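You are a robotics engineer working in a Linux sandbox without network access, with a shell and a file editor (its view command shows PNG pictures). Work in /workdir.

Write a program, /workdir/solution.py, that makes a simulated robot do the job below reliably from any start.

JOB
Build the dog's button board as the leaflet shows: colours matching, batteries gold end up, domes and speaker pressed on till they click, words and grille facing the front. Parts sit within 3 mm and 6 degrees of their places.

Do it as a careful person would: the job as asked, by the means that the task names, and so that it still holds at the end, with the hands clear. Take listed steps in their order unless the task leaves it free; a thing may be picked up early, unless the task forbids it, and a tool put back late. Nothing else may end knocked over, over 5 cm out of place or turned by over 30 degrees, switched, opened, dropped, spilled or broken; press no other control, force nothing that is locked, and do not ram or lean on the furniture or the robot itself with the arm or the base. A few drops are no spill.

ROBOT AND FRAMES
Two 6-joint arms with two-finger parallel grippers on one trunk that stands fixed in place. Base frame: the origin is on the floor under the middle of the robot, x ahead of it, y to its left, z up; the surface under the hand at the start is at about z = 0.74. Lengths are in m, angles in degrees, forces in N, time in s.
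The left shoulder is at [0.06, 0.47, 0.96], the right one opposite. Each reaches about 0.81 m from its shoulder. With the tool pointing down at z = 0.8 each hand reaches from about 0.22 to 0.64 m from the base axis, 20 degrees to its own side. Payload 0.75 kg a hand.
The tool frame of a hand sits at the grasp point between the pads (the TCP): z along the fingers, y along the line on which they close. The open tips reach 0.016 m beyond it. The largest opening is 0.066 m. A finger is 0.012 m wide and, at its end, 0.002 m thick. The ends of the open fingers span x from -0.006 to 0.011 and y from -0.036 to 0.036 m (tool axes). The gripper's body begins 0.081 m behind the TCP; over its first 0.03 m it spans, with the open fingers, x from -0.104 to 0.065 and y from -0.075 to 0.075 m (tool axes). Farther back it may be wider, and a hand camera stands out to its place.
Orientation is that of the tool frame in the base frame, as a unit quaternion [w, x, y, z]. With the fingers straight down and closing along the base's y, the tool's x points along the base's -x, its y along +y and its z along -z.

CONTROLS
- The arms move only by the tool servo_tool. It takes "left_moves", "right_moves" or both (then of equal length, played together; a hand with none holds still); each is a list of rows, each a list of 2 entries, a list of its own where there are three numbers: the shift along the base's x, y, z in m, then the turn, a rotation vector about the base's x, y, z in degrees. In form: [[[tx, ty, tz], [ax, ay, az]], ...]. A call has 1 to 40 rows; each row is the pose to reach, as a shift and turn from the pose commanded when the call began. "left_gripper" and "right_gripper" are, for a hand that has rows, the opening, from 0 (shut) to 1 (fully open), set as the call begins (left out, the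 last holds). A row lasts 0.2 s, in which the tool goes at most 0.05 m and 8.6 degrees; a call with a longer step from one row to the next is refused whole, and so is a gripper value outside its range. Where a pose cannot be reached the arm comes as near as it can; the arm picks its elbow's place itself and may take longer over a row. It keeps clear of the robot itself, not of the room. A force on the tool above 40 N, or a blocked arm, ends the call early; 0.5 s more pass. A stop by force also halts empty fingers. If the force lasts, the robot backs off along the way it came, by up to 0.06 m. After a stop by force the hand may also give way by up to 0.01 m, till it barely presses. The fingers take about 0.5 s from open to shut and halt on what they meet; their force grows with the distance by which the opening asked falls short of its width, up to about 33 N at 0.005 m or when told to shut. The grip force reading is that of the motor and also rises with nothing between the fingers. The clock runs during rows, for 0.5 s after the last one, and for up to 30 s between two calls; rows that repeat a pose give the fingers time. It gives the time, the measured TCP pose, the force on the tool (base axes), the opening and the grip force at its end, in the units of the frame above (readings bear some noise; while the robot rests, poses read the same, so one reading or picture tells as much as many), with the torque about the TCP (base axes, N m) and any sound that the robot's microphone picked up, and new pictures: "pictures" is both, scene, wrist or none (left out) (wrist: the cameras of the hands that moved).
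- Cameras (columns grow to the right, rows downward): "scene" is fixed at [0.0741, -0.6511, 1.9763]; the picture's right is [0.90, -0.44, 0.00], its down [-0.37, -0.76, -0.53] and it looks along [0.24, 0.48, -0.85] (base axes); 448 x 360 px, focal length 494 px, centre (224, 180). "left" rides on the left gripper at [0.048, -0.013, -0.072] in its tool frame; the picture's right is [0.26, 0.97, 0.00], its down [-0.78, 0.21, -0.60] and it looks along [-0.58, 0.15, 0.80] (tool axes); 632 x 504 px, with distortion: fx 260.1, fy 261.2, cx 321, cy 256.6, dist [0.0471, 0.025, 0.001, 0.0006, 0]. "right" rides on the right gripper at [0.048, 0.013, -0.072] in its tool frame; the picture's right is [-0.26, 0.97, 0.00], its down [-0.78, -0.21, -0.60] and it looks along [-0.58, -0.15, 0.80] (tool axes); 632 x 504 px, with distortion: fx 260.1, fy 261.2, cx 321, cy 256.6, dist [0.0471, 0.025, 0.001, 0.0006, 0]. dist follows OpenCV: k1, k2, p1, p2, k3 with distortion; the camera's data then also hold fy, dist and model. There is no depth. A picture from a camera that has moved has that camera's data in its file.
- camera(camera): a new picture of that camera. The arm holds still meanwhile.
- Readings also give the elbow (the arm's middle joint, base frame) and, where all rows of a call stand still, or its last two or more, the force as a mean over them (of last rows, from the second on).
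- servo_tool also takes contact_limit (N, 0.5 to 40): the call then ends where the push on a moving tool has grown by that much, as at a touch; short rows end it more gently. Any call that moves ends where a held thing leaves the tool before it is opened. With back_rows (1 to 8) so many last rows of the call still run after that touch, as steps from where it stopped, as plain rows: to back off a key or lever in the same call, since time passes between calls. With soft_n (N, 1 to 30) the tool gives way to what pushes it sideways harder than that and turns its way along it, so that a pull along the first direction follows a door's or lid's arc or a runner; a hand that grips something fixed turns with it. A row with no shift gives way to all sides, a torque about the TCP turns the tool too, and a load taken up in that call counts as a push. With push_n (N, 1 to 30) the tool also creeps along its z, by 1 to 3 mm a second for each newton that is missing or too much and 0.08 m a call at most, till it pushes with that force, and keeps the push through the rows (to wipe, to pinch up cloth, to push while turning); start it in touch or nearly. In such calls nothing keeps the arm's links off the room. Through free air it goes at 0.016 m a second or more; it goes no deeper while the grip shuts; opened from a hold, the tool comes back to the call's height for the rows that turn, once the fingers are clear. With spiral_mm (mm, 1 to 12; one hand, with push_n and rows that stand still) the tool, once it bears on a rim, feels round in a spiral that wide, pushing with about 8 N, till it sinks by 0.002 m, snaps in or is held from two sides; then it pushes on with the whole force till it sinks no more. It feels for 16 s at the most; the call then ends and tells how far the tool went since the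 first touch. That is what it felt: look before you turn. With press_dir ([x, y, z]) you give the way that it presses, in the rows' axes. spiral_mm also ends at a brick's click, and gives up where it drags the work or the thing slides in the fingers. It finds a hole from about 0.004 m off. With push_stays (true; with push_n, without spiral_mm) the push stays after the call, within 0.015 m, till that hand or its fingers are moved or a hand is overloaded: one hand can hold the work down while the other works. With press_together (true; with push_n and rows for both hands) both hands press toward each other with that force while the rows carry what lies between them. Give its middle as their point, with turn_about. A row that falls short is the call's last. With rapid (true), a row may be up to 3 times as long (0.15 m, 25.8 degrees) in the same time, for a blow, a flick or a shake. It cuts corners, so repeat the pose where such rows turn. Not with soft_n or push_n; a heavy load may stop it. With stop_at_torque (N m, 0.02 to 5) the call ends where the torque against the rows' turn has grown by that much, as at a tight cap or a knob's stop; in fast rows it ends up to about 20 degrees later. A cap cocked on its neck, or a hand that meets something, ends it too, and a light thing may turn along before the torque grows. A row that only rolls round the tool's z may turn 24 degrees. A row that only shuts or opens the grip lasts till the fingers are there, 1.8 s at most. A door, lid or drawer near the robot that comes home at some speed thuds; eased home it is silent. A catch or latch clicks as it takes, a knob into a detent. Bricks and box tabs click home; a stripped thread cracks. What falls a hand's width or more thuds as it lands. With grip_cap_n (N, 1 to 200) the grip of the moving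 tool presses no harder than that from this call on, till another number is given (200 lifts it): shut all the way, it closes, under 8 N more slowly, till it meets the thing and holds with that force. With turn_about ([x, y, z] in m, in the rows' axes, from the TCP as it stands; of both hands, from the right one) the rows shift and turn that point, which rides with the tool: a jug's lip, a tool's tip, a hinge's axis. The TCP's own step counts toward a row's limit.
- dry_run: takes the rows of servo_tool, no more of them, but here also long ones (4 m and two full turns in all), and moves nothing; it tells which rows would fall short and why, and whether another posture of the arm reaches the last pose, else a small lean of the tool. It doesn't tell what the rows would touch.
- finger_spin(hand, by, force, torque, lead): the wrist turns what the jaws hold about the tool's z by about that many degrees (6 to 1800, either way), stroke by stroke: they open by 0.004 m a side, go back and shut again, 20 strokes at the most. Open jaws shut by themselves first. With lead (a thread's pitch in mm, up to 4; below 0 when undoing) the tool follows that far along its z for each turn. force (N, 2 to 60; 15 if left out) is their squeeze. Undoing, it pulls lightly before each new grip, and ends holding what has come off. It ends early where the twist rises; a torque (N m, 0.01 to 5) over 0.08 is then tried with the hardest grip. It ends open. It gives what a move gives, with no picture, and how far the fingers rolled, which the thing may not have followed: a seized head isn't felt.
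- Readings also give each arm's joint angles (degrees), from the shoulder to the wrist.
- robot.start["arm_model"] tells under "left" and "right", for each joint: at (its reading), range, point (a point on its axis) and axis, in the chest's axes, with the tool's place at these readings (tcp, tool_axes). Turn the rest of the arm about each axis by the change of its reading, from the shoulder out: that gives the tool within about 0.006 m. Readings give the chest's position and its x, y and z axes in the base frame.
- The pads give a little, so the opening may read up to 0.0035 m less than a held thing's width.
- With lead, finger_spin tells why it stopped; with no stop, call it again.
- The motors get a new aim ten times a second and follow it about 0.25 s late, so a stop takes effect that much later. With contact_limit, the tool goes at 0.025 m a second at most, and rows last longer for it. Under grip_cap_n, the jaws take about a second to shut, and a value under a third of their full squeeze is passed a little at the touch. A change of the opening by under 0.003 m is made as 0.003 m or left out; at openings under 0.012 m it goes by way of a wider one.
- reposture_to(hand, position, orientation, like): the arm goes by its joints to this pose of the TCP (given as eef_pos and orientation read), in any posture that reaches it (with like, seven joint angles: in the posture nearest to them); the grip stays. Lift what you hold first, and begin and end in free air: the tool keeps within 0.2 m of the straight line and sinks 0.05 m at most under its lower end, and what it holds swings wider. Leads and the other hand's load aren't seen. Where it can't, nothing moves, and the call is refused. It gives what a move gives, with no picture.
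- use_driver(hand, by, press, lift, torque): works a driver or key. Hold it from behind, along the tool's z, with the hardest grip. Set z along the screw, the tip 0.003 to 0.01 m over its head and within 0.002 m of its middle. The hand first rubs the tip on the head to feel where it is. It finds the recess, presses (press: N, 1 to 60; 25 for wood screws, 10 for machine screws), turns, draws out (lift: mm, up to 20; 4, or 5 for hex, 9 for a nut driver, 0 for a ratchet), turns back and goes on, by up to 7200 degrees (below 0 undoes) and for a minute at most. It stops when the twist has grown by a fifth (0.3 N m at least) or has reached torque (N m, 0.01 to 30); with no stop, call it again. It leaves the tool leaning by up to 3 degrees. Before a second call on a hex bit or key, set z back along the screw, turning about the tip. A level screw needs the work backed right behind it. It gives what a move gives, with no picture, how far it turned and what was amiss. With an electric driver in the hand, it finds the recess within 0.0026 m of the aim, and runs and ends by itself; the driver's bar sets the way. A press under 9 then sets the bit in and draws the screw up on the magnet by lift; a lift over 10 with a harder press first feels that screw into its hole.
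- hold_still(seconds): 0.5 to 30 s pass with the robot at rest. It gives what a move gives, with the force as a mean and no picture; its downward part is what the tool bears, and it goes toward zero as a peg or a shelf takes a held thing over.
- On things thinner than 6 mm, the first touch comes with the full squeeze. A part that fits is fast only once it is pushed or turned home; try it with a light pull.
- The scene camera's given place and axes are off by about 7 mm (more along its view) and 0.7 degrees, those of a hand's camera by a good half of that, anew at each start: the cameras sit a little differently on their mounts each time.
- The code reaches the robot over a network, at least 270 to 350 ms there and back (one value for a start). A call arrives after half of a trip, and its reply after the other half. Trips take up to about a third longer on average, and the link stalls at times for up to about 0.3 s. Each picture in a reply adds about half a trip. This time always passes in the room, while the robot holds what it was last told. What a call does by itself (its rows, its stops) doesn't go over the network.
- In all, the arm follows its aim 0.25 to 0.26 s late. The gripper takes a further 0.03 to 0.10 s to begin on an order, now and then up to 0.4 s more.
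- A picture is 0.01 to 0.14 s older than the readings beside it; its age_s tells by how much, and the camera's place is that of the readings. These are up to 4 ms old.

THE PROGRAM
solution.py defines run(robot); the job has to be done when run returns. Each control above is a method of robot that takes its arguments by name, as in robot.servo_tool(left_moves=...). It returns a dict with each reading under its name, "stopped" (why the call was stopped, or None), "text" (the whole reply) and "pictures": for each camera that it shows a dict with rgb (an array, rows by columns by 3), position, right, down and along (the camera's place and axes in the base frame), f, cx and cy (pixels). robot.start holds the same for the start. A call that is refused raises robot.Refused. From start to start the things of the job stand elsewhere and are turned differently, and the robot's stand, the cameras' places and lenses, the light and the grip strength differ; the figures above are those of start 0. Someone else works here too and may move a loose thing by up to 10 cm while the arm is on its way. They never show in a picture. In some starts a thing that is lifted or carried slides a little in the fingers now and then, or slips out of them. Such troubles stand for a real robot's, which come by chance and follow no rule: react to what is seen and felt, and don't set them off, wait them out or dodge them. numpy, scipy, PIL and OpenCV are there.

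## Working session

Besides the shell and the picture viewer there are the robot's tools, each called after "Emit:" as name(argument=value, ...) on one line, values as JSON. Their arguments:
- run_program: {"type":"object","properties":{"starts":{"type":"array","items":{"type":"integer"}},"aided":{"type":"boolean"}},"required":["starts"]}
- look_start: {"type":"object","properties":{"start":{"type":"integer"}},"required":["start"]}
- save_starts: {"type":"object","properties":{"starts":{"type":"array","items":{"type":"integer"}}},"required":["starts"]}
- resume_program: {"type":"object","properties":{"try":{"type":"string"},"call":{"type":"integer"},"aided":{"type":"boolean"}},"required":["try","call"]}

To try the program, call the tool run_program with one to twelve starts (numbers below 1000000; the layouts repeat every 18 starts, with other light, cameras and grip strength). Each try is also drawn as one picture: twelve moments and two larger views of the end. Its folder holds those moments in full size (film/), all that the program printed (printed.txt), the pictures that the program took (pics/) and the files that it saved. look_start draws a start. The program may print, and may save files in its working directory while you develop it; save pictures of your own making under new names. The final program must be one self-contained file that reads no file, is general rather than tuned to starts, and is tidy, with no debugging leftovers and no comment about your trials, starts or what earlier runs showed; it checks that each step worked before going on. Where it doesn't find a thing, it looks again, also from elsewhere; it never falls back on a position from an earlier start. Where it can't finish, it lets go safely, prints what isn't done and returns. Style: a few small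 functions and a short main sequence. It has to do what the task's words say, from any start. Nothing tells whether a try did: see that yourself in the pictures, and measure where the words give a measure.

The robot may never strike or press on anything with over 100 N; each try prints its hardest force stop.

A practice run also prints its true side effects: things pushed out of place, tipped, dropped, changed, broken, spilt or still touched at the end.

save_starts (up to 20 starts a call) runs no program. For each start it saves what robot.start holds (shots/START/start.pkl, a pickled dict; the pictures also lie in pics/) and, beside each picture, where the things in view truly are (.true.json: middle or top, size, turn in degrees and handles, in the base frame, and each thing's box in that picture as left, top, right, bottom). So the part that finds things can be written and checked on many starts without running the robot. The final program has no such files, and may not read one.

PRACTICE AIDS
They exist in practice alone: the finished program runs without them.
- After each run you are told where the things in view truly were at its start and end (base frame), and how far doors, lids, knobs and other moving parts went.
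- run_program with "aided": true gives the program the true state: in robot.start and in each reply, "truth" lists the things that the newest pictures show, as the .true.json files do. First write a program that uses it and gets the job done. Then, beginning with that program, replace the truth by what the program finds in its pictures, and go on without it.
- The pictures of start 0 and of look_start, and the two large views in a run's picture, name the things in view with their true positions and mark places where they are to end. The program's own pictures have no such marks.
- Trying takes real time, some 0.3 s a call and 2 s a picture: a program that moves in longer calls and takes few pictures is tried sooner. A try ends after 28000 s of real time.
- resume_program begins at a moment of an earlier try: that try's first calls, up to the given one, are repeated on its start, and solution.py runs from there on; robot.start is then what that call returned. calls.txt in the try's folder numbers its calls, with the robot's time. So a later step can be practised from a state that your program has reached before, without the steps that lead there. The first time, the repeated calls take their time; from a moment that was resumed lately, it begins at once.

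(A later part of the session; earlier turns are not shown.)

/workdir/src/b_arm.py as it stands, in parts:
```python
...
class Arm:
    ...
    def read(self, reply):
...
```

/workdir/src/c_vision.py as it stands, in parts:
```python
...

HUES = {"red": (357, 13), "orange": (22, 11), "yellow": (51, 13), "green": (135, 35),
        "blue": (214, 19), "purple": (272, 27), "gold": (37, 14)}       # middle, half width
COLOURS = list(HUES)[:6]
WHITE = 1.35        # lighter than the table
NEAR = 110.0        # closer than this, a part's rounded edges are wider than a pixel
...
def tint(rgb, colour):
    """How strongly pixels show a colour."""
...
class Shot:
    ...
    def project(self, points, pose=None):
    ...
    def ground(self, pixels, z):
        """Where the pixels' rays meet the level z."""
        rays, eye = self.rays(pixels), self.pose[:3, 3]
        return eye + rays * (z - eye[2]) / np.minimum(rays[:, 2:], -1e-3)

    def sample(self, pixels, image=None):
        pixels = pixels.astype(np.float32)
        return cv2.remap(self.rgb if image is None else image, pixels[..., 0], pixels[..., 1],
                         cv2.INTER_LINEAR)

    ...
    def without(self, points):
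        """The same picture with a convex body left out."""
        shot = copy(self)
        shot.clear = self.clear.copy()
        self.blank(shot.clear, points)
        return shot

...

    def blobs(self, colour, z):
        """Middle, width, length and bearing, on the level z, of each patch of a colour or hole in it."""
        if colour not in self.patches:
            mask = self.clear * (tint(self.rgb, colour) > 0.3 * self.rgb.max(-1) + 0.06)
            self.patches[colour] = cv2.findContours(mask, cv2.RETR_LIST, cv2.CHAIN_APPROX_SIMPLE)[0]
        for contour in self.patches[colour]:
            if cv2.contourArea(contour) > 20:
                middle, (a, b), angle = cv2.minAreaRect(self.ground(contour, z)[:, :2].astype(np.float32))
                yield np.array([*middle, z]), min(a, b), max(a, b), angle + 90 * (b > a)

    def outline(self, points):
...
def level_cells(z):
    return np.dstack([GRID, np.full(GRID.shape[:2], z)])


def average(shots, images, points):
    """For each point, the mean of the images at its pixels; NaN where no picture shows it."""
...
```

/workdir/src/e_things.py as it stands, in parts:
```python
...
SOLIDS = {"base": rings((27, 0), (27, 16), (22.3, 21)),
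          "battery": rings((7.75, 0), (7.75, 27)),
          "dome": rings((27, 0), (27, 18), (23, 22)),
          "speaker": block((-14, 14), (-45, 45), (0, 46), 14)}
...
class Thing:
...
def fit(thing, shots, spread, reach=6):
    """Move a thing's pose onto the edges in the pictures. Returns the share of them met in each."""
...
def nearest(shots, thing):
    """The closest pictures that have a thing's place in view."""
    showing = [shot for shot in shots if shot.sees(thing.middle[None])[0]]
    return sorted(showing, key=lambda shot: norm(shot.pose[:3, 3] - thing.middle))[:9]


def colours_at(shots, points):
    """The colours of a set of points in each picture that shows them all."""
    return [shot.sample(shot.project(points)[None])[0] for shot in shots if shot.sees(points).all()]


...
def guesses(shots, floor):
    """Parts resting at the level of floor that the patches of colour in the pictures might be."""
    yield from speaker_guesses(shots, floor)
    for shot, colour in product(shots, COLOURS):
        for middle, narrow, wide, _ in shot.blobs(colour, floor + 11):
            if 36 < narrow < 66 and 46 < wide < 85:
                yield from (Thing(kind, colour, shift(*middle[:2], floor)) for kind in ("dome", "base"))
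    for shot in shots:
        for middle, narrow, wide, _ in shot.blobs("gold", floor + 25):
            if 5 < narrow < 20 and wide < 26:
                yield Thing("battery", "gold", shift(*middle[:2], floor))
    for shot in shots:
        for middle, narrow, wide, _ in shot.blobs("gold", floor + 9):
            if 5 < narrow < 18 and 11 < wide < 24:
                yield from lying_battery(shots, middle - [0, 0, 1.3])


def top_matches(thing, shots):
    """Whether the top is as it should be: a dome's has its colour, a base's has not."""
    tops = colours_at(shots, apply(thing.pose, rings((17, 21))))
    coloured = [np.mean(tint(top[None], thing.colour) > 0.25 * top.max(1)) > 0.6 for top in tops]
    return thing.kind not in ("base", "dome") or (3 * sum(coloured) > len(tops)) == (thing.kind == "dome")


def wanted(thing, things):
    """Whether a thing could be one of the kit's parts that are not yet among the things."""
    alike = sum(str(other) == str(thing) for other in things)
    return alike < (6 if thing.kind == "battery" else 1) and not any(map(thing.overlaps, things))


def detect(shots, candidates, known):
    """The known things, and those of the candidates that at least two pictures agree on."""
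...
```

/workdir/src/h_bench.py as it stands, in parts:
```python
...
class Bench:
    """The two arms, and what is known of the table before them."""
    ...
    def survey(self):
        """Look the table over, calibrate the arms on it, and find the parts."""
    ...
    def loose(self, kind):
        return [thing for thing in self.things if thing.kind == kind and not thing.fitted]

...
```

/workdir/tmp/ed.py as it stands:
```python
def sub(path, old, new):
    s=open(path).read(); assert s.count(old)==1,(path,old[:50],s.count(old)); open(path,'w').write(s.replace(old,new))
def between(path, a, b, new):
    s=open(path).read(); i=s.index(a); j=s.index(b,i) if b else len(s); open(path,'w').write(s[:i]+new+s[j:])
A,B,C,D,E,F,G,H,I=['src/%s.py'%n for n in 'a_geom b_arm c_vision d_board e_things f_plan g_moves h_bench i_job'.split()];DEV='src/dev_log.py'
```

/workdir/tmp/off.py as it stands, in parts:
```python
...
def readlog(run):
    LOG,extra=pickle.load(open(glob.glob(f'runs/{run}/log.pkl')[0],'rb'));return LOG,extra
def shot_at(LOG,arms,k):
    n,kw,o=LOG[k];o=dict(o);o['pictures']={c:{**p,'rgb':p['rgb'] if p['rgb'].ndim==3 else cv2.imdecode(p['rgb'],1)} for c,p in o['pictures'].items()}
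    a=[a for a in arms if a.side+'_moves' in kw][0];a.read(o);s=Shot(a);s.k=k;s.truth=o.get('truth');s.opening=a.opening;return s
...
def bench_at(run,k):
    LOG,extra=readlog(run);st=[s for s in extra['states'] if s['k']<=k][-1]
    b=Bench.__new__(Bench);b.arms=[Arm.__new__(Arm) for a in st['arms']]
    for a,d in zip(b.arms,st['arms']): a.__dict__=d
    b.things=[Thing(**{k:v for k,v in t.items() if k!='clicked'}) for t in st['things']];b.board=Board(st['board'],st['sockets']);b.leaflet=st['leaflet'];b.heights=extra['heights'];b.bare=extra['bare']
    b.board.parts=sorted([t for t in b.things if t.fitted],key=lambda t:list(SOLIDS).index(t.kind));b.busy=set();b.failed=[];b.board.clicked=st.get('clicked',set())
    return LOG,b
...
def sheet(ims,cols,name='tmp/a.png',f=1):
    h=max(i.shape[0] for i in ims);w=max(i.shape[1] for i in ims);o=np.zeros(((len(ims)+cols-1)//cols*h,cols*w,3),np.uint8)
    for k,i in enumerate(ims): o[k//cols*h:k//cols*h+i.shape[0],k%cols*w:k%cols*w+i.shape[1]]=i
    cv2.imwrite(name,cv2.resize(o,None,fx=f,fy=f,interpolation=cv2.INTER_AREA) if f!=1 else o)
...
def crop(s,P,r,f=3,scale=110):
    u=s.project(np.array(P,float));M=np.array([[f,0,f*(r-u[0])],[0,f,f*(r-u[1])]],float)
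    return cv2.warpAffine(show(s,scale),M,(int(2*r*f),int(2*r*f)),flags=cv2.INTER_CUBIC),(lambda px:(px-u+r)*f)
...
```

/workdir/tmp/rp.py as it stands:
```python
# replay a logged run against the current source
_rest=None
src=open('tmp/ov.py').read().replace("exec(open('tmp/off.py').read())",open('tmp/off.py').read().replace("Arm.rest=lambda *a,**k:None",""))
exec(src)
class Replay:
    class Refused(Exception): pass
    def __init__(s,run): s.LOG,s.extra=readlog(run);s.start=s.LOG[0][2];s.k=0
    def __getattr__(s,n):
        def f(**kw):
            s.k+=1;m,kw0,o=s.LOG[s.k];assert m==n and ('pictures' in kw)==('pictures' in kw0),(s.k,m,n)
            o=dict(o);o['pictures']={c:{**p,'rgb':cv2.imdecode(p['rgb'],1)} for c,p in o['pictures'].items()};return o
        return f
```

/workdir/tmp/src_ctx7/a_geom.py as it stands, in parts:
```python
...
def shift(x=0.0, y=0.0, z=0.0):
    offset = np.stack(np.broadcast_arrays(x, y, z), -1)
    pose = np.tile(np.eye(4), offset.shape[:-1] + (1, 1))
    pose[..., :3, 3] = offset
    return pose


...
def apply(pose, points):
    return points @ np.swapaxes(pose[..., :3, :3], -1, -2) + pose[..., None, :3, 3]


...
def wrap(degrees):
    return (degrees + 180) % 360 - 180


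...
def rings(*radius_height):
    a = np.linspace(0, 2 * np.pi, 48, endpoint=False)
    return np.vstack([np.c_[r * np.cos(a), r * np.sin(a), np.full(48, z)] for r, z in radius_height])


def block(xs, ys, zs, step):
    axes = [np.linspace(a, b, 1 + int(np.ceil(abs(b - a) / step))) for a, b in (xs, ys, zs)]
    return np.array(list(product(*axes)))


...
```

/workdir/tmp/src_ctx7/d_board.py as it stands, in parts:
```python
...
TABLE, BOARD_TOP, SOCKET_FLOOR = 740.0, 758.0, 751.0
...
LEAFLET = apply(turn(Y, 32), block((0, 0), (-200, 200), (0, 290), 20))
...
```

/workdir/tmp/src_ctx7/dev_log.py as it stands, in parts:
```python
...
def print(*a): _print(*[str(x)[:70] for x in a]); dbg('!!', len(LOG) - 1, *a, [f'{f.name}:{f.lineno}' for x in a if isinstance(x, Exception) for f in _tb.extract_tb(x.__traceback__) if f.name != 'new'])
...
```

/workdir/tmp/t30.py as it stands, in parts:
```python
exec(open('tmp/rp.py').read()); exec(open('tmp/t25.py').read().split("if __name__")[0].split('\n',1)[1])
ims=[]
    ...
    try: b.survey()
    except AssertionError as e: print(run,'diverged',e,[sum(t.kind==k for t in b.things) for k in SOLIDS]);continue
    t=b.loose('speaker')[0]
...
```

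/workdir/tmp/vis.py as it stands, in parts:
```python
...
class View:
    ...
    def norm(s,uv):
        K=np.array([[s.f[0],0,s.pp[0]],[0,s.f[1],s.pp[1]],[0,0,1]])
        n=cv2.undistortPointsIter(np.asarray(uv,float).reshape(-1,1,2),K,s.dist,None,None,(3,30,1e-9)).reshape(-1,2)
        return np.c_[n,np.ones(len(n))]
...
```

```bash
cd /workdir; cat src/i_job.py; cat tmp/t32.py tmp/lp.py
```

```text
# ---------------------------------------------------------------- handling a part

PUSHES = {"base": [9], "battery": [9], "dome": [9, 14, 19, 23, 27]}
PRESSES = {"battery": [6, 12], "dome": [8, 14, 20, 25, 30, 34], "speaker": [8, 14, 20, 25, 30, 34]}


def recognise(thing, shots, spread, least=0.5):
    """Fit a part to close pictures. Returns whether it is there."""
    found = max(fit(thing, shots, spread, 10), default=0) > least
    if found and thing.kind == "dome":
        thing.known |= read_word(thing, shots)
    return found


def check_hold(thing, move):
    """Follow a held part with the hand; the fingers close further once it is gone."""
    thing.pose = move.arm.tool() @ inv(move.grip)
    if move.arm.opening < move.width - 7:
        raise Lost(f"the {thing} slipped out")


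def pick(bench, thing, move):
    """Close the fingers on a part, and note the grip that they got."""
    arm = move.arm
    bench.go(arm, arm.over(thing.pose @ move.grip, HOVER), bench.terrain(), hand(OPEN), opening=OPEN)
    before = thing.pose
    if not recognise(thing, [Shot(arm)], thing.freedom * [1, 1, 0, 0, 0, 1]):
        raise Lost(f"the {thing} is not where it was")
    if norm(gap(before, thing.pose)) > 8:
        raise Trouble(f"the {thing} has moved")
    tool = thing.pose @ move.grip
    arm.move(arm.over(tool, 30), opening=jaws(move.width))
    if not arm.descend(tool):
        raise Lost(f"something is in the way at the {thing}")
    arm.rest(4, opening=0)
    if not -6 < arm.opening - move.width < 1.5:
        raise Lost(f"the fingers missed the {thing}")
    held = inv(arm.tool()) @ thing.pose
    held[Y, 3] = inv(move.grip)[Y, 3]
    move.grip = inv(held)


def inspect(thing, move, shot):
    """Measure the grip on a held part, which may have slid or swung between the fingers."""
    check_hold(thing, move)
    tool, expected = move.arm.tool(), thing.pose
    spread = np.array([2, 2, 0.7, 1, 1, thing.kind == "speaker" or not thing.upright])
    share = fit(thing, [shot], spread).sum()
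    best, pose = max(share + 0.15, 0.75), thing.pose if share > 0.45 else expected
    for x, z, swing in sorted(product((0, -8, 8, -16, 16), (0, 8, 16), (0, -18, 18)), key=norm):
        if best < 0.8:
            thing.pose = tool @ shift(x, 0, z) @ inv(PAD) @ turn(Y, swing) @ PAD @ inv(move.grip)
            share = fit(thing, [shot], 4 * (spread > 0), 10).sum()
            best, pose = (share, thing.pose) if share > best else (best, pose)
    thing.pose = pose
    if thing.kind == "dome":
        thing.known |= read_word(thing, [shot])
    move.grip = inv(thing.pose) @ tool


def rim(thing, move):
    """The tool's pose at which a held part begins to enter its place."""
    return shift(z=ENTRY[thing.kind] * move.final) @ move.tool


def carry(bench, thing, move):
    """Bring a held part over its target and look at both. Returns whether they are as expected."""
    arm, board, aim = move.arm, bench.board, move.tool
    load = np.vstack([hand(move.width), apply(inv(move.grip), SOLIDS[thing.kind][::3])])
    bench.go(arm, arm.over(rim(thing, move), 34), bench.terrain(thing), load)
    shot, before = Shot(arm), board.pose
    inspect(thing, move, shot)
    if move.final:
        board.follow([shot.without(thing.solid)])
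        move.target = board.pose @ inv(before) @ move.target
    return norm(gap(aim, move.tool)) < 6


def enter_slot(board, move):
    """Dip the leaning speaker's corner into the slot and draw it into the slot's corner.

    Returns whether it then sinks in; it rights itself when it is let go.
    """
    arm = move.arm
    for way in board.pose[:2, [Y, X]].T:
        arm.slide(*way * np.sign(way @ move.target[:2, Z]) * 4.5)
    before = (arm.tool() - move.tool)[Z, 3]
    arm.push([6])
    after = (arm.tool() - move.tool)[Z, 3]
    return after < 1.5 or after < min(before - 1, 3.5)


def put(bench, thing, move):
    """Lower a held part onto its target and push it home. Returns False if it stays on the rim."""
    arm, clicks, speaker = move.arm, move.arm.clicks, thing.kind == "speaker"

    def sunk():
        return arm.clicks > clicks or (arm.tool() - move.tool)[Z, 3] < SUNK[thing.kind]

    arm.descend(rim(thing, move), ENTRY[thing.kind] if move.final and not speaker else 2.5)
    check_hold(thing, move)
    if not move.final:
        return sunk()
    if speaker:
        return enter_slot(bench.board, move)
    if not sunk():
        arm.push([6])
    if sunk() and arm.clicks == clicks:
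        arm.push(PUSHES[thing.kind])
    return sunk()


def let_go(arm, opening):
    """Open the fingers and draw them up clear, rocking them if a tip is caught."""
    arm.relax()
    arm.rest(3, opening=opening)
    clear = arm.raised(arm.tool(), np.clip(TABLE + 140 - arm.tool()[Z, 3], 1, HOVER))
    for rock in (0, 12, -12, 0):
        with suppress(Trouble):
            return arm.move(clear @ turn(Y, rock), step=10)


def measure(board, thing, shots):
    """Find from pictures how a part sits in its seat. Returns whether it is there."""
    board.follow([shot.without(1.1 * (thing.solid - thing.middle) + thing.middle) for shot in shots])
    seated = replace(thing, pose=board.seat(thing), fitted=True)
    found = recognise(seated, shots, (1, 1, 3, 3, 3, 2 * (thing.kind == "speaker")), 0.65)
    if found:
        thing.pose, thing.known = seated.pose, seated.known
    return found


def examine(bench, thing, shots):
    """Measure how a part sits, and look closer if it seems to be out of its seat."""
    if not measure(bench.board, thing, shots) or bench.board.fault(thing) == "out":
        if not measure(bench.board, thing, bench.circle(thing.middle, 170)):
            raise Lost(f"the {thing} is not in its seat")


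def verify(bench, thing, arm, final=True):
    """Check with pictures where a part is that was just let go."""
    arm.rest(2, opening=OPEN)
    shots = [Shot(arm)]
    if final:
        examine(bench, thing, shots + bench.overlook(arm))
    elif not recognise(thing, shots, thing.freedom * [1, 1, 0, 0, 0, 1]):
        raise Lost(f"the {thing} is not where it was put")


def deliver(bench, thing, move, planned):
    """Get a held part to its target, or to another if need be. Returns the move that was made."""
    for attempt in range(5):
        if norm(gap(planned, move.tool)) > 8 or np.isnan(move.arm.joints(move.tool, SPARE / 3)).any():
            move = plan(bench, thing, holding=move)
            planned = move.tool
        if move.cost < np.inf and carry(bench, thing, move):
            if put(bench, thing, move):
                return move
            move.arm.move(move.arm.raised(move.arm.tool(), HOVER), step=12)
    raise Trouble(f"the {thing} would not go in")


def transfer(bench, thing, move):
    """Take a part to the move's target; if it cannot get there, put it back."""
    arm, planned = move.arm, move.tool
    pick(bench, thing, move)
    origin, clicks = thing.pose, arm.clicks
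    bench.board.clicked.discard(str(thing))
    try:
        arm.move(arm.raised(arm.tool(), 30), step=12)
        inspect(thing, move, Shot(arm))
        move = deliver(bench, thing, move, planned)
    except Trouble:
        arm.rest(3)
        check_hold(thing, move)
        back = replace(move, target=origin, final=False)
        carry(bench, thing, back)
        put(bench, thing, back)
        thing.pose = origin
        raise
    if arm.clicks > clicks:
        bench.board.clicked.add(str(thing))
    let_go(arm, jaws(move.width))
    thing.pose = move.target
    verify(bench, thing, arm, move.final)


def press(bench, thing):
    """Press on the top of a part with shut fingertips."""
    azimuth, tilt = np.array(list(product(range(-90, 91, 10), range(0, 51, 5)))).T
    top = thing.middle + thing.middle - thing.pose[:3, 3]
    tools, terrain = shift(*top) @ downward(azimuth, tilt) @ shift(-2.5, 0, -16), bench.terrain(thing)
    costs = np.array([effort(arm, terrain, tools, 0) for arm in bench.arms])
    a, k = np.unravel_index(costs.argmin(), costs.shape)
    arm, clicks = bench.arms[a], bench.arms[a].clicks
    bench.go(arm, arm.over(tools[k], 34), bench.terrain(), hand(OPEN), opening=0)
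    arm.descend(tools[k], 2.5)
    arm.push(PRESSES[thing.kind])
    if arm.clicks > clicks:
        bench.board.clicked.add(str(thing))
    else:
        bench.board.pressed.append(str(thing))
    arm.move(arm.raised(arm.tool(), HOVER - 12), step=10)
    verify(bench, thing, arm)


def twist(bench, thing, move):
    """Turn a dome on its seat until its word is square to the front."""
    pick(bench, thing, move)
    angle = gap(thing.pose, bench.board.seat(thing))[5]
    angles = np.linspace(0, angle, 4 + int(abs(angle) / 5))[1:]
    move.arm.creep(thing.pose @ turn(Z, angles) @ inv(thing.pose) @ move.arm.tool())
    let_go(move.arm, jaws(move.width))
    verify(bench, thing, move.arm)


def face_speaker(bench, speaker):
    """Look at the speaker's broad faces until its grille is seen."""
    if abs(speaker.pose[Z, X]) > 0.7:
        speaker.known = read_grille(speaker, bench.circle(speaker.middle, 170))
        return
    arms = sorted(bench.arms, key=lambda arm: norm(arm.shoulder - speaker.middle))
    for arm, side in product(arms, (1, -1)):
        with suppress(Trouble):
            if not speaker.known:
                shot = bench.look(arm, speaker.middle, 150, bearing(side * speaker.pose[:3, X]), 5, 40)
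                fit(speaker, [shot], speaker.freedom / 3)
                speaker.known = read_grille(speaker, [shot])


# ---------------------------------------------------------------- the job

def advance(bench, thing, move):
    """Take a part one step nearer to being home."""
    board = bench.board
    fault = board.fault(thing)
    if fault == "out":
        transfer(bench, thing, move)
    elif fault == "high":
        press(bench, thing)
    elif fault == "askew":
        twist(bench, thing, move)
    if not board.fault(thing):
        thing.fitted, thing.pose = True, board.seat(thing)
        board.parts.append(thing)


def recover(bench, thing, move, trouble):
    """After a step that failed, free the hands, and forget a part that is gone."""
    print(trouble)
    for arm in bench.busy:
        with suppress(Trouble):
            if abs(arm.opening - move.width) < 4:
                arm.feel()
            let_go(arm, max(arm.opening, jaws(move.width)))
    if isinstance(trouble, Lost):
        bench.things.remove(thing)
    else:
        bench.board.follow(bench.overlook(move.arm))


def options(bench, kind):
    """The next move for each loose part of a kind that can be got on with."""
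    for thing in bench.loose(kind):
        if kind == "speaker" and not thing.known:
            face_speaker(bench, thing)
    moves = {thing: plan(bench, thing) for thing in bench.loose(kind)}
    return {thing: move for thing, move in moves.items()
            if move.cost < np.inf or bench.board.fault(thing) in ("high", None)}


def fit_all(bench, kind):
    """Fit the parts of one kind, the most awkward first."""
    thing, place, tries = None, bench.board.pose[:3, 3], 4 * COUNTS[kind] + 10
    while bench.due(kind):
        if tries <= 0:
            raise Trouble(f"not every {kind} could be fitted")
        bench.search(kind, place)
        moves = options(bench, kind)
        tries -= 1 if moves else 9
        if not moves:
            bench.doubt(kind)
            continue
        thing = thing if thing in moves else max(moves, key=lambda other: moves[other].cost)
        move, tool = moves[thing], thing.pose @ moves[thing].grip
        try:
            advance(bench, thing, move)
        except Trouble as trouble:
            recover(bench, thing, move, trouble)
            bench.failed.append((move.arm, tool))
            place = np.r_[thing.middle[:2], TABLE]


def review(bench, kind):
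    """Look at the fitted parts of a kind from both sides, and count those as loose that are not right."""
    board, shots = bench.board, bench.overlook(*bench.arms)
    for thing in [part for part in board.parts if part.kind == kind]:
        try:
            examine(bench, thing, shots)
            thing.fitted = not board.fault(thing)
        except Lost:
            thing.fitted = False
            bench.things.remove(thing)
        if thing.fitted:
            thing.pose = board.seat(thing)
        else:
            board.parts.remove(thing)


def complete(bench, kind):
    """Carry out one step of the leaflet, and check it."""
    fit_all(bench, kind)
    review(bench, kind)
    fit_all(bench, kind)


def draw_near(bench):
    """If the slot lies at the end of both arms' reach, slide the board a little closer by a base."""
    board, start = bench.board, bench.board.slot[:2, 3]
    shoulder = min((arm.shoulder[:2] for arm in bench.arms), key=lambda point: norm(point - start))
    goal = start + (shoulder - start) * np.clip(norm(shoulder - start) - 665, 0, 28) / norm(shoulder - start)
    for _ in range(3):
        way = goal - board.slot[:2, 3]
        if way @ (goal - start) <= 12 * norm(goal - start):
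            break
        base = min((part for part in board.parts if part.kind == "base"),
                   key=lambda part: norm(part.middle[:2] - shoulder))
        move = plan(bench, base)
        with suppress(Trouble):
            pick(bench, replace(base), move)
            move.arm.move(shift(*way, -3) @ move.arm.tool(), step=4)
            move.arm.push(PUSHES["base"])
        let_go(move.arm, OPEN)
        bench.bare &= np.roll(bench.bare, np.int32(way / CELL), (0, 1))     # the tray may be pushed along
        complete(bench, "base")


def run(robot):
    bench = Bench(robot)
    try:
        bench.survey()
        complete(bench, "base")
        complete(bench, "battery")
        draw_near(bench)
        complete(bench, "dome")
        complete(bench, "speaker")
        complete(bench, "dome")
    except Trouble as trouble:
        print(f"Stopped, as {trouble}. Not fitted:", {kind: bench.due(kind) for kind in COUNTS})
    for arm in list(bench.busy):
        with suppress(Trouble):
            bench.park(arm)
exec(open('tmp/ov.py').read())
ims=[]
for run,kind in (('026_start3','dome'),('026_start5','speaker')):
    LOG,b0=bench_at(run,100);LOG,b=bench_at(run,470)
    t=[t for t in b.loose(kind) if kind=='speaker' or str(t) not in map(str,b0.things)][0]
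    S=[shot_at(LOG,b.arms,k).without(apply(b.leaflet,LEAFLET)) for k in range(1,99 if kind=='dome' else 77) if LOG[k][2].get('pictures')][1:]
    N=nearest(S,t);print(t,t.middle,[s.k for s in N],fit(t,N,t.freedom).round(2),t.middle,top_matches(t,N))
    print([(str(g),g.middle,fit(g,nearest(S,g),g.freedom).round(2)) for g in guesses(S,TABLE) if norm(g.middle-t.middle)<25 and g.kind==kind][:4])
    print([(str(o),o.middle) for o in b0.things if o.overlaps(t)])
    for s in (N*6)[:6]:
        im,f=crop(s,t.middle,75,1.5)
        for p,n,c in t.traces(s,t.pose):
            px,fo=s.edges(p,n,c,3)[2:];v=s.sees(p);dot(im,f(s.project(p)[v]),(0,255,0));dot(im,f(px[v&fo]),(255,0,255))
        ims.append(im)
sheet(ims,6)
# lp.py run scale cols [crop x0,y0,x1,y1] idx...
import pickle,glob,sys,cv2,numpy as np
LOG,_=pickle.load(open(glob.glob(f'runs/{sys.argv[1]}/log.pkl')[0],'rb'))
f=float(sys.argv[2]);cols=int(sys.argv[3]);a=sys.argv[4:];box=(0,0,632,504)
if ',' in a[0]: box=list(map(int,a.pop(0).split(',')))
ims=[]
for k in map(int,a):
    for p in LOG[k][2]['pictures'].values():
        rgb=p['rgb'] if p['rgb'].ndim==3 else cv2.imdecode(p['rgb'],1)
        im=cv2.resize(rgb[box[1]:box[3],box[0]:box[2],::-1],None,fx=f,fy=f,interpolation=cv2.INTER_CUBIC if f>1 else cv2.INTER_AREA);cv2.putText(im,str(k),(3,16),0,.6,(0,255,255),2);ims.append(im)
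h,w=ims[0].shape[:2];o=np.zeros(((len(ims)+cols-1)//cols*h,cols*w,3),np.uint8)
for k,i in enumerate(ims): o[k//cols*h:k//cols*h+h,k%cols*w:k%cols*w+w]=i
cv2.imwrite('tmp/a.png',o)
```

```bash
cd /workdir; cp -r src tmp/src_ctx8; cat tmp/off.py tmp/ov.py; cat > tmp/t33.py <<'E'
exec(open('tmp/ov.py').read())
run='026_start3'
LOG,b0=bench_at(run,100);LOG,b=bench_at(run,470)
t=[t for t in b.loose('dome') if t.colour=='yellow'][0]
S=[shot_at(LOG,b.arms,k).without(apply(b.leaflet,LEAFLET)) for k in range(1,99) if LOG[k][2].get('pictures')][1:]
N=nearest(S,t)
for s in N:
    c=colours_at([s],apply(t.pose,rings((17,21))))
    if c:
        c=c[0];m=np.median(c,0);raw=cv2.imdecode(list(LOG[s.k][2]['pictures'].values())[0]['rgb'],1)
        print(s.k,m.round(2).tolist(),cv2.cvtColor(m[None,None],cv2.COLOR_RGB2HSV)[0,0].round(2).tolist(), np.median(s.sample(s.project(apply(t.pose,rings((17,21))))[None],raw)[0],0))
E
python3 tmp/t33.py
```

```text
import sys,pickle,glob,time
exec(''.join(open(f).read() for f in sorted(glob.glob('src/[a-i]_*.py'))))
np.set_printoptions(precision=1,suppress=True,linewidth=200)
class Fake: pass
Arm.rest=lambda *a,**k:None
def readlog(run):
    LOG,extra=pickle.load(open(glob.glob(f'runs/{run}/log.pkl')[0],'rb'));return LOG,extra
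def shot_at(LOG,arms,k):
    n,kw,o=LOG[k];o=dict(o);o['pictures']={c:{**p,'rgb':p['rgb'] if p['rgb'].ndim==3 else cv2.imdecode(p['rgb'],1)} for c,p in o['pictures'].items()}
    a=[a for a in arms if a.side+'_moves' in kw][0];a.read(o);s=Shot(a);s.k=k;s.truth=o.get('truth');s.opening=a.opening;return s
def load(run):
    LOG,extra=readlog(run)
    r=Fake();r.start=LOG[0][2];arms=[Arm(r,s) for s in('left','right')]
    return LOG,extra,arms,[shot_at(LOG,arms,k) for k in range(1,len(LOG)) if LOG[k][2].get('pictures')]
def bench_at(run,k):
    LOG,extra=readlog(run);st=[s for s in extra['states'] if s['k']<=k][-1]
    b=Bench.__new__(Bench);b.arms=[Arm.__new__(Arm) for a in st['arms']]
    for a,d in zip(b.arms,st['arms']): a.__dict__=d
    b.things=[Thing(**{k:v for k,v in t.items() if k!='clicked'}) for t in st['things']];b.board=Board(st['board'],st['sockets']);b.leaflet=st['leaflet'];b.heights=extra['heights'];b.bare=extra['bare']
    b.board.parts=sorted([t for t in b.things if t.fitted],key=lambda t:list(SOLIDS).index(t.kind));b.busy=set();b.failed=[];b.board.clicked=st.get('clicked',set())
    return LOG,b
def commands(LOG,arms):
    cmd={'left':None,'right':None}
    for k,(n,kw,o) in enumerate(LOG[1:],1):
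        if n=='reposture_to':
            P=shift(*1000*np.array(kw['position']));P[:3,:3]=Rotation.from_quat(np.roll(kw['orientation'],-1)).as_matrix();cmd[kw['hand']]=P
        for a in arms:
            if a.side+'_moves' in kw or kw.get('hand')==a.side:
                if n=='servo_tool':
                    if o['stopped'] or 'push_n' in kw: cmd[a.side]=None
                    if cmd[a.side] is not None:
                        r=kw[a.side+'_moves'][-1];cmd[a.side]=moved(cmd[a.side],np.r_[np.array(r[0])*1000,r[1]])
                q0=a.q;a.read(o);yield k,n,kw,o,a,cmd[a.side],q0
def show(s,scale=110): return np.clip(s.rgb*scale,0,255).astype(np.uint8)[:,:,::-1].copy()
def dots(im,px,col,f=1):
    for u in np.reshape(px,(-1,2)): cv2.circle(im,tuple(((u+.5)*f*16-8).astype(int)),12,col,-1,cv2.LINE_AA,4)
def sheet(ims,cols,name='tmp/a.png',f=1):
    h=max(i.shape[0] for i in ims);w=max(i.shape[1] for i in ims);o=np.zeros(((len(ims)+cols-1)//cols*h,cols*w,3),np.uint8)
    for k,i in enumerate(ims): o[k//cols*h:k//cols*h+i.shape[0],k%cols*w:k%cols*w+i.shape[1]]=i
    cv2.imwrite(name,cv2.resize(o,None,fx=f,fy=f,interpolation=cv2.INTER_AREA) if f!=1 else o)
def cached(n):
    A,S,board,sockets,T=pickle.load(open(f'tmp/S{n}.pkl','rb'))
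    arms=[Arm.__new__(Arm) for a in A];shots=[Shot.__new__(Shot) for s in S]
    for a,d in zip(arms,A): a.__dict__=d
    for s,d in zip(shots,S): s.__dict__=d;s.arm=arms[s.arm];s.patches={};s.rgb=s.rgb.astype(np.float32)
    return arms,shots,board,sockets,T
def crop(s,P,r,f=3,scale=110):
    u=s.project(np.array(P,float));M=np.array([[f,0,f*(r-u[0])],[0,f,f*(r-u[1])]],float)
    return cv2.warpAffine(show(s,scale),M,(int(2*r*f),int(2*r*f)),flags=cv2.INTER_CUBIC),(lambda px:(px-u+r)*f)
def dot(im,px,col):
    for u in np.reshape(px,(-1,2)): cv2.circle(im,tuple((u*16).astype(int)),14,col,-1,cv2.LINE_AA,4)
# ov.py run k[:thing-filter] ... : overlay of the state's things on pictures (refit thing nearest to image centre)
exec(open('tmp/off.py').read())
def overlay(s,things,f=1):
    im=cv2.resize(show(s),None,fx=f,fy=f,interpolation=cv2.INTER_CUBIC)
    for t in things:
        for p,n,c in t.traces(s,t.pose):
            if len(p):
                px,fo=s.edges(p,n,c,3)[2:];v=s.sees(p)
                dots(im,s.project(p)[v],(0,255,0),f);dots(im,px[v&fo],(255,0,255),f)
    cv2.putText(im,str(s.k),(3,16),0,.6,(0,255,255),2)
    return im
98 [1.4600000381469727, 1.5099999904632568, 1.2400000095367432] [69.43000030517578, 0.18000000715255737, 1.5099999904632568] [255. 254. 195.]
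76 [1.4900000095367432, 1.559999942779541, 1.0099999904632568] [67.56999969482422, 0.3499999940395355, 1.559999942779541] [244. 248. 149.]
74 [1.600000023841858, 1.6799999475479126, 1.190000057220459] [69.69999694824219, 0.28999999165534973, 1.6799999475479126] [248.  251.  168.5]
72 [1.7400000095367432, 1.7999999523162842, 1.149999976158142] [65.52999877929688, 0.36000001430511475, 1.7999999523162842] [250.  253.5 153. ]
68 [1.899999976158142, 1.9500000476837158, 1.590000033378601] [69.20999908447266, 0.1899999976158142, 1.9500000476837158] [254. 254. 192.]
64 [3.069999933242798, 3.2200000286102295, 2.390000104904175] [71.12000274658203, 0.25999999046325684, 3.2200000286102295] [254. 254. 189.]
92 [2.4000000953674316, 2.4700000286102295, 2.0] [69.13999938964844, 0.1899999976158142, 2.4700000286102295] [254.  255.  199.5]
```

```bash
cd /workdir; ls runs; ls shots | head -50; cat > tmp/t34.py <<'E'
exec(open('tmp/ov.py').read())
import collections
R=collections.defaultdict(list)
for run in sorted(glob.glob('runs/0[12]*/log.pkl')):
    run=run.split('/')[1]
    if run<'018': continue
    try:
        LOG,extra=readlog(run);k0=extra['states'][0]['k'];LOG,b=bench_at(run,k0)
    except Exception as e: print(run,repr(e)[:60]);continue
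    if k0<40: continue
    S=[shot_at(LOG,b.arms,k).without(apply(b.leaflet,LEAFLET)) for k in range(1,k0) if LOG[k][2].get('pictures')][1:]
    line=run
    for t in sorted(b.loose('dome'),key=lambda t:COLOURS.index(t.colour)):
        H=[]
        for c in colours_at(nearest(S,t),apply(t.pose,rings((17,21)))):
            H.append(cv2.cvtColor(np.median(c,0)[None,None],cv2.COLOR_RGB2HSV)[0,0])
        H=np.array(H)
        if len(H):
            h=HUES[t.colour][0]+wrap(H[:,0]-HUES[t.colour][0]);line+=f' | {t.colour[:3]} {h.min():.0f}-{h.max():.0f} s{H[:,1].min():.2f}/{np.median(H[:,1]):.2f}'
    print(line,flush=True)
E
python3 tmp/t34.py
```

```text
002_start0
003_start0
003_start11
003_start13
003_start3
004_start0
005_start0
006_start0
007_start0
008_start0
008_start7
009_start0
009_start1
009_start10
009_start17
009_start9
010_start0
010_start10
010_start12
010_start13
010_start2
010_start4
010_start7
011_start7
012_start1
012_start7
013_start1
014_start1
015_start1
016_start1
017_start1
017_start7
018_start0
018_start10
018_start2
018_start7
019_start1
020_start0
020_start2
021_start0
021_start2
022_start12
022_start4
023_start4
024_start4
025_start13
025_start15
025_start16
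025_start4
026_start15
026_start16
026_start3
026_start5
0
1
10
11
12
13
14
15
16
17
2
3
4
5
6
7
8
9
018_start0 | red 359-361 s0.34/0.70 | ora 16-25 s0.39/0.72 | yel 49-55 s0.34/0.68 | gre 129-136 s0.38/0.52 | blu 217-217 s0.61/0.64 | pur 258-266 s0.21/0.50
018_start10 | red 360-361 s0.63/0.69 | ora 17-20 s0.58/0.76 | yel 47-48 s0.49/0.74 | gre 120-129 s0.31/0.51 | blu 218-222 s0.34/0.57 | pur 266-271 s0.22/0.53
018_start2 | red 357-361 s0.37/0.64 | ora 20-26 s0.35/0.49 | yel 55-73 s0.17/0.51 | gre 129-131 s0.41/0.50 | blu 217-218 s0.58/0.62 | pur 249-267 s0.17/0.52
018_start7 | red 354-361 s0.31/0.64 | ora -157-29 s0.09/0.62 | yel 50-211 s0.08/0.70 | gre 130-134 s0.40/0.51 | blu 215-220 s0.49/0.62 | pur 212-268 s0.08/0.54
019_start1
020_start0 | red 358-361 s0.32/0.70 | ora 18-24 s0.21/0.59 | yel 49-54 s0.31/0.69 | gre 128-136 s0.39/0.52 | blu 216-218 s0.62/0.63 | pur 253-267 s0.21/0.54
020_start2 | red 356-361 s0.39/0.64 | ora 23-27 s0.35/0.47 | yel 56-79 s0.19/0.53 | gre 128-131 s0.42/0.49 | blu 217-218 s0.59/0.62 | pur 242-267 s0.17/0.52
021_start0
021_start2
022_start12 | red 360-360 s0.60/0.64 | ora 20-21 s0.15/0.78 | yel 47-50 s0.69/0.71 | gre 129-132 s0.40/0.45 | blu 217-222 s0.40/0.55 | pur 265-267 s0.11/0.53
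022_start4 | red 360-360 s0.71/0.72 | ora 23-24 s0.30/0.66 | yel 50-59 s0.36/0.69 | gre 130-133 s0.44/0.53 | blu 217-219 s0.50/0.65 | pur 256-267 s0.26/0.53
023_start4 | red 360-361 s0.71/0.72 | ora 23-24 s0.28/0.66 | yel 50-61 s0.36/0.68 | gre 131-132 s0.49/0.53 | blu 217-220 s0.50/0.65 | pur 254-266 s0.25/0.53
024_start4 | red 360-360 s0.71/0.72 | ora 22-24 s0.30/0.66 | yel 50-61 s0.35/0.68 | gre 130-133 s0.48/0.53 | blu 216-219 s0.49/0.65 | pur 257-266 s0.24/0.51
025_start13 | red 360-361 s0.63/0.67 | ora 19-21 s0.46/0.75 | yel 47-50 s0.38/0.70 | gre 125-136 s0.21/0.49 | blu 217-222 s0.33/0.59 | pur 255-268 s0.21/0.44
025_start15 | red 360-361 s0.53/0.68 | ora 24-32 s0.49/0.57 | yel 12-61 s0.04/0.44 | gre 128-133 s0.29/0.41 | blu 209-219 s0.20/0.50 | pur 266-327 s0.05/0.46
025_start16 | red 360-361 s0.61/0.68 | ora -51-27 s0.04/0.59 | yel 53-63 s0.19/0.50 | gre 127-133 s0.29/0.45 | blu 216-218 s0.54/0.59 | pur 265-268 s0.43/0.53
025_start4 | red 360-361 s0.71/0.72 | ora 23-24 s0.29/0.66 | yel 49-60 s0.36/0.68 | gre 130-132 s0.43/0.52 | blu 216-219 s0.49/0.65 | pur 257-267 s0.24/0.53
026_start15 | red 360-361 s0.53/0.68 | ora 26-32 s0.48/0.56 | yel 26-62 s0.05/0.44 | gre 128-133 s0.30/0.40 | blu 210-219 s0.20/0.50 | pur 267-334 s0.04/0.06
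026_start16 | red 360-361 s0.60/0.68 | ora 22-26 s0.42/0.64 | yel 56-62 s0.18/0.50 | gre 126-133 s0.27/0.45 | blu 216-218 s0.54/0.59 | pur 265-268 s0.42/0.53
026_start3 | red 359-363 s0.50/0.60 | ora 22-28 s0.36/0.39 | gre 129-133 s0.38/0.49 | blu 210-217 s0.43/0.56 | pur 262-266 s0.20/0.37
026_start5 | red 352-361 s0.28/0.69 | ora 22-26 s0.61/0.64 | yel 51-61 s0.55/0.60 | gre 131-133 s0.40/0.50 | blu 217-220 s0.50/0.60 | pur 262-268 s0.33/0.53
```

```bash
cd /workdir; cat > tmp/e1.py <<'E'
exec(open('tmp/ed.py').read())
sub(C,'''HUES = {"red": (357, 13), "orange": (22, 11), "yellow": (51, 13), "green": (135, 35),
        "blue": (214, 19), "purple": (272, 27), "gold": (37, 14)}       # middle, half width''','''HUES = {"red": (357, 13), "orange": (23, 12), "yellow": (59, 21), "green": (135, 35),
        "blue": (214, 19), "purple": (269, 30), "gold": (37, 14)}       # middle, half width''')
sub(C,'''    def blobs(self, colour, z):
        """Middle, width, length and bearing, on the level z, of each patch of a colour or hole in it."""
        if colour not in self.patches:
            mask = self.clear * (tint(self.rgb, colour) > 0.3 * self.rgb.max(-1) + 0.06)
            self.patches[colour] = cv2.findContours(mask, cv2.RETR_LIST, cv2.CHAIN_APPROX_SIMPLE)[0]
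        for contour in self.patches[colour]:
            if cv2.contourArea(contour) > 20:
                middle, (a, b), angle = cv2.minAreaRect(self.ground(contour, z)[:, :2].astype(np.float32))
                yield np.array([*middle, z]), min(a, b), max(a, b), angle + 90 * (b > a)
''','''    def blobs(self, colour, z, strength=VIVID):
        """Middle, width and length, on the level z, of each patch of a colour or hole in it."""
        if (colour, strength) not in self.patches:
            mask = self.clear * (tint(self.rgb, colour) > strength * self.rgb.max(-1) + 0.06)
            self.patches[colour, strength] = cv2.findContours(mask, cv2.RETR_LIST, cv2.CHAIN_APPROX_SIMPLE)[0]
        for contour in self.patches[colour, strength]:
            if cv2.contourArea(contour) > 20:
                middle, size, _ = cv2.minAreaRect(self.ground(contour, z)[:, :2].astype(np.float32))
                yield np.array([*middle, z]), min(size), max(size)
''')
sub(C,'''WHITE = 1.35 ''','''VIVID, PALE = 0.3, 0.12     # the least saturation of a colour, and of one that glare washes out
WHITE = 1.35 ''')
sub(D,'for middle, narrow, wide, _ in','for middle, narrow, wide in')
sub(H,'for middle, narrow, wide, _ in','for middle, narrow, wide in')
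s=open(E).read().replace('for middle, narrow, wide, _ in','for middle, narrow, wide in');open(E,'w').write(s)
sub(E,'''    for shot, colour in product(shots, COLOURS):
        for middle, narrow, wide in shot.blobs(colour, floor + 11):''','''    for strength, shot, colour in product((VIVID, PALE), shots, COLOURS):
        for middle, narrow, wide in shot.blobs(colour, floor + 11, strength):''')
sub(E,'> 0.25 * top.max(1)) > 0.6','> PALE * top.max(1) + 0.03) > 0.6')
E
python3 tmp/e1.py; cat > tmp/t35.py <<'E'
exec(open('tmp/ov.py').read())
for run in sys.argv[1:]:
    LOG,extra=readlog(run);k0=extra['states'][0]['k'];LOG,b=bench_at(run,k0)
    S=[shot_at(LOG,b.arms,k).without(apply(b.leaflet,LEAFLET)) for k in range(1,min(k0,78)) if LOG[k][2].get('pictures')][1:]
    t0=time.process_time();T=detect(S,guesses(S,TABLE),[])
    line=f'{run} {[sum(t.kind==k for t in T) for k in SOLIDS]} {time.process_time()-t0:.0f}s'
    for kind in 'dome','base':
        line+=' '+kind
        for t in sorted([t for t in T if t.kind==kind],key=lambda t:COLOURS.index(t.colour)):
            tops=colours_at(nearest(S,t),apply(t.pose,rings((17,21))))
            line+=f' {sum(np.mean(tint(top[None],t.colour)>PALE*top.max(1)+.03)>.6 for top in tops)}/{len(tops)}'
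    print(line,[(str(t),t.middle) for t in T if not any(str(o)==str(t) and norm(o.middle-t.middle)<3 for o in b.things)],flush=True)
E
nproc; echo 018_start0 018_start10 018_start2 018_start7 020_start2 022_start12 025_start4 025_start13 025_start15 025_start16 026_start15 026_start16 026_start3 026_start5 | xargs -n 4 -P 4 python3 tmp/t35.py
```

```text
2
025_start15 [6, 6, 6, 1] 23s dome 5/5 6/6 6/7 7/7 5/5 4/7 base 0/6 0/4 0/7 0/9 0/9 0/6 [('white speaker', array([ 309.8, -115.7,  763. ]))]
020_start2 [6, 6, 6, 1] 27s dome 6/6 5/5 9/9 6/6 5/5 8/8 base 0/6 0/7 0/7 0/6 0/5 0/5 []
018_start0 [6, 6, 6, 1] 31s dome 4/4 5/5 8/8 8/8 4/4 6/6 base 0/6 0/5 0/7 0/7 0/8 0/8 []
026_start3 [6, 6, 6, 1] 31s dome 6/7 5/6 7/7 7/7 5/5 2/3 base 0/5 0/5 0/7 0/9 0/7 0/9 [('yellow dome', array([ 548.6, -201.1,  751. ]))]
025_start16 [6, 6, 6, 1] 26s dome 6/6 5/6 8/8 8/8 5/5 6/6 base 0/5 0/6 0/8 0/6 0/7 0/8 []
022_start12 [6, 6, 6, 1] 23s dome 7/7 6/7 7/7 5/5 7/7 5/6 base 0/8 0/6 0/6 0/7 0/7 0/9 []
018_start10 [6, 6, 6, 1] 27s dome 7/7 6/6 9/9 7/7 6/6 7/7 base 0/4 0/8 0/7 0/7 0/6 0/3 []
026_start5 [6, 6, 6, 1] 32s dome 7/7 6/6 8/8 7/7 7/7 7/7 base 0/8 0/8 0/4 0/9 0/8 0/4 []
026_start15 [6, 6, 6, 1] 23s dome 5/5 5/5 6/7 7/7 5/5 2/5 base 0/7 0/4 0/7 0/9 0/9 0/6 []
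025_start4 [6, 6, 6, 1] 26s dome 4/4 4/4 9/9 7/7 8/8 7/7 base 0/7 0/6 0/8 0/6 0/6 0/7 []
018_start2 [6, 6, 6, 1] 25s dome 6/6 5/5 9/9 7/7 5/5 7/7 base 0/6 0/6 0/6 0/6 0/5 0/5 []
026_start16 [6, 6, 6, 1] 24s dome 6/6 5/5 8/8 8/8 5/5 6/6 base 0/5 0/6 0/8 0/6 0/8 0/8 []
025_start13 [6, 6, 6, 1] 23s dome 4/4 6/6 8/8 9/9 7/7 8/8 base 0/8 1/7 0/6 0/8 0/8 0/4 []
018_start7 [6, 6, 6, 1] 24s dome 5/5 3/4 6/7 9/9 9/9 6/7 base 0/6 0/4 0/8 0/4 0/9 0/7 []
```

```bash
cd /workdir; sed -i 's/(3 \* sum(coloured) > len(tops))/(4 * sum(coloured) > len(tops))/' src/e_things.py; head -12 runs/026_start5/dbg.txt | cut -c1-200; cat > tmp/t36.py <<'E'
exec(open('tmp/rp.py').read())
_d=detect
def detect(shots,cands,known):
    cands=list(cands)
    for g in cands:
        if g.kind=='speaker':
            h=replace(g);s=fit(h,nearest(shots,h),h.freedom);print('  guess',g.middle,g.pose[2,:3],h.middle,(s*100).round(),wanted(g,known))
    r=_d(shots,cands,known);print('detect',[sum(t.kind==k for t in r) for k in SOLIDS],[t.middle for t in r if t.kind=='speaker']);return r
r=Replay(sys.argv[1]);b=Bench(r)
try: b.survey()
except AssertionError as e: print('diverged',e)
print(r.k)
E
python3 tmp/t36.py 026_start5
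```

```text
  update 76 34 [6, 6, 6, 0] [] cpu 85
  update 98 44 [6, 6, 6, 1] [] cpu 126
## 98 red base out left (483,482) az-90 t-15 J3 102 -> (446,215) az-30 t-15 J3 76 FINAL 2.3 lean 0.0 cpu 133
    fit 101 red base [100.] [0.2 0.2 0.  0.  0.  0. ]
    descend 108 True J3 102.0 [-2.  -0.8 20. ] [-1.  -0.6 16.4] [-0.7 -0.1 12.2] [-0.5  0.2  8.4] [0.2 0.5 3.7] [0.3 0.5 0.6] rot [ 0.1 -0.3  0. ] Fz 2.8 open 66.0
    fit 111 red base [99.] [-0.2  0.3 -0.3 -0.7 -0.1  0. ]
    fit 113 red base [100.] [-0.2 -0.1  0.1  0.  -0.4  0. ]
    fit 113 board [100.] [ 0.3  0.3 -0.1  0.   0.   0. ]
    descend 123 True J3 74.0 [-1.6  0.3 34.7] [-1.9 -0.  24.6] [-1.1  0.1 19.1] [ 0.1  0.1 15.6] [ 0.1  0.1 11.3] [0.2 0.1 7.2] [0.3 0.2 3.1] [-0.1  0.1 -0.3] [-0.6  0.  -4.1] [-0.5 -0.  -6.3] rot [ 0
    push 124 [9] went [-0.7  0.3 -1.3] [ 0.  -0.   0.2] Fz [16.4, 10.9] F [11.4 -0.6 16.4] 
    PUT 125 red base {} [-1.2  0.2 -0.6] [ 0.  -0.1  0.1]
    fit 132 board [100. 100.] [-0.2 -0.2 -0.3  0.   0.   0. ]
  guess [ 522.3 -466.5  785. ] [0. 1. 0.] [ 522.3 -466.5  785. ] [0. 0. 0.] True
  guess [273. 213. 785.] [0. 1. 0.] [273.6 213.5 785. ] [0. 0. 0. 0. 0. 0. 0. 0.] True
  guess [124.4 -98.8 785. ] [0. 1. 0.] [124.4 -98.8 785. ] [0. 0. 0. 0. 0.] True
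detect [6, 6, 6, 0] []
  guess [708.4 422.  785. ] [0. 1. 0.] [708.4 422.  785. ] [0. 0. 0. 0. 0. 0. 0.] True
  guess [ 522.6 -467.9  785. ] [0. 1. 0.] [ 522.6 -467.9  785. ] [0. 0. 0.] True
  guess [474.6  83.1 800. ] [0. 1. 0.] [476.2  84.5 801.8] [0. 0. 0. 0.] True
  guess [500.6 139.6 775.7] [0. 0. 1.] [502.  139.6 779.9] [37.] True
  guess [495.8 139.7 775.2] [0.2 0.  1. ] [499.3 138.9 776.4] [0. 0. 0.] True
  guess [505.4 139.6 775.2] [-0.2  0.   1. ] [505.4 139.6 775.2] [] True
detect [6, 6, 6, 0] []
  guess [237.3 -79.1 763. ] [0. 0. 1.] [236.9 -79.1 763. ] [ 82.  95.  86.  52. 100.  92.  92.  94.] True
  guess [ 172.1 -437.9  763. ] [0. 0. 1.] [ 172.1 -437.9  763. ] [0. 0. 0.] True
  guess [708.4 422.  785. ] [0. 1. 0.] [708.4 422.  785. ] [0. 0. 0. 0. 0. 0. 0.] True
  guess [ 522.6 -467.9  785. ] [0. 1. 0.] [ 522.6 -467.9  785. ] [0. 0. 0.] True
  guess [474.6  83.1 800. ] [0. 1. 0.] [476.2  84.5 801.8] [0. 0. 0. 0.] True
  guess [500.6 139.7 775.7] [0. 0. 1.] [502.  139.7 779.7] [34.] True
  guess [495.8 139.7 775.2] [0.2 0.  1. ] [499.3 139.  776.4] [0. 0. 0.] True
  guess [505.4 139.6 775.2] [-0.2  0.   1. ] [505.4 139.6 775.2] [] True
detect [6, 6, 6, 1] [array([236.9, -79.1, 763. ])]
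98
```

```bash
cd /workdir; cat > tmp/t37.py <<'E'
exec(open('tmp/rp.py').read())
_g=speaker_guesses;ims=[]
def speaker_guesses(shots,floor):
    if floor==TABLE:
        w=average(shots,[tint(s.rgb,'white')>WHITE for s in shots],level_cells(floor+46))
        i,j=(237-100)//2,(-79+660)//2
        ims.append(cv2.resize(np.uint8(255*np.nan_to_num(w[i-50:i+50,j-50:j+50]))[::-1,::-1,None].repeat(3,2),None,fx=3,fy=3,interpolation=0))
        if len(ims)==2:
            t=Thing('speaker','white',shift(237,-79,740))
            for s in nearest(shots,t)[:7]: 
                ims.append(crop(s,t.middle,100,1.5)[0]);print(np.median(s.sample(s.project(shift(237,-79,786)[:3,3]+block((-4,4),(-4,4),(0,0),2))[None])[0],0).round(2).tolist())
    return _g(shots,floor)
r=Replay(sys.argv[1]);b=Bench(r);b.survey();sheet(ims,5)
E
python3 tmp/t37.py 026_start5
```

```text
[2.75, 2.759999990463257, 2.799999952316284]
[2.130000114440918, 2.069999933242798, 2.130000114440918]
[2.7799999713897705, 2.759999990463257, 2.809999942779541]
[2.4700000286102295, 2.549999952316284, 2.690000057220459]
[3.109999895095825, 3.049999952316284, 3.009999990463257]
```

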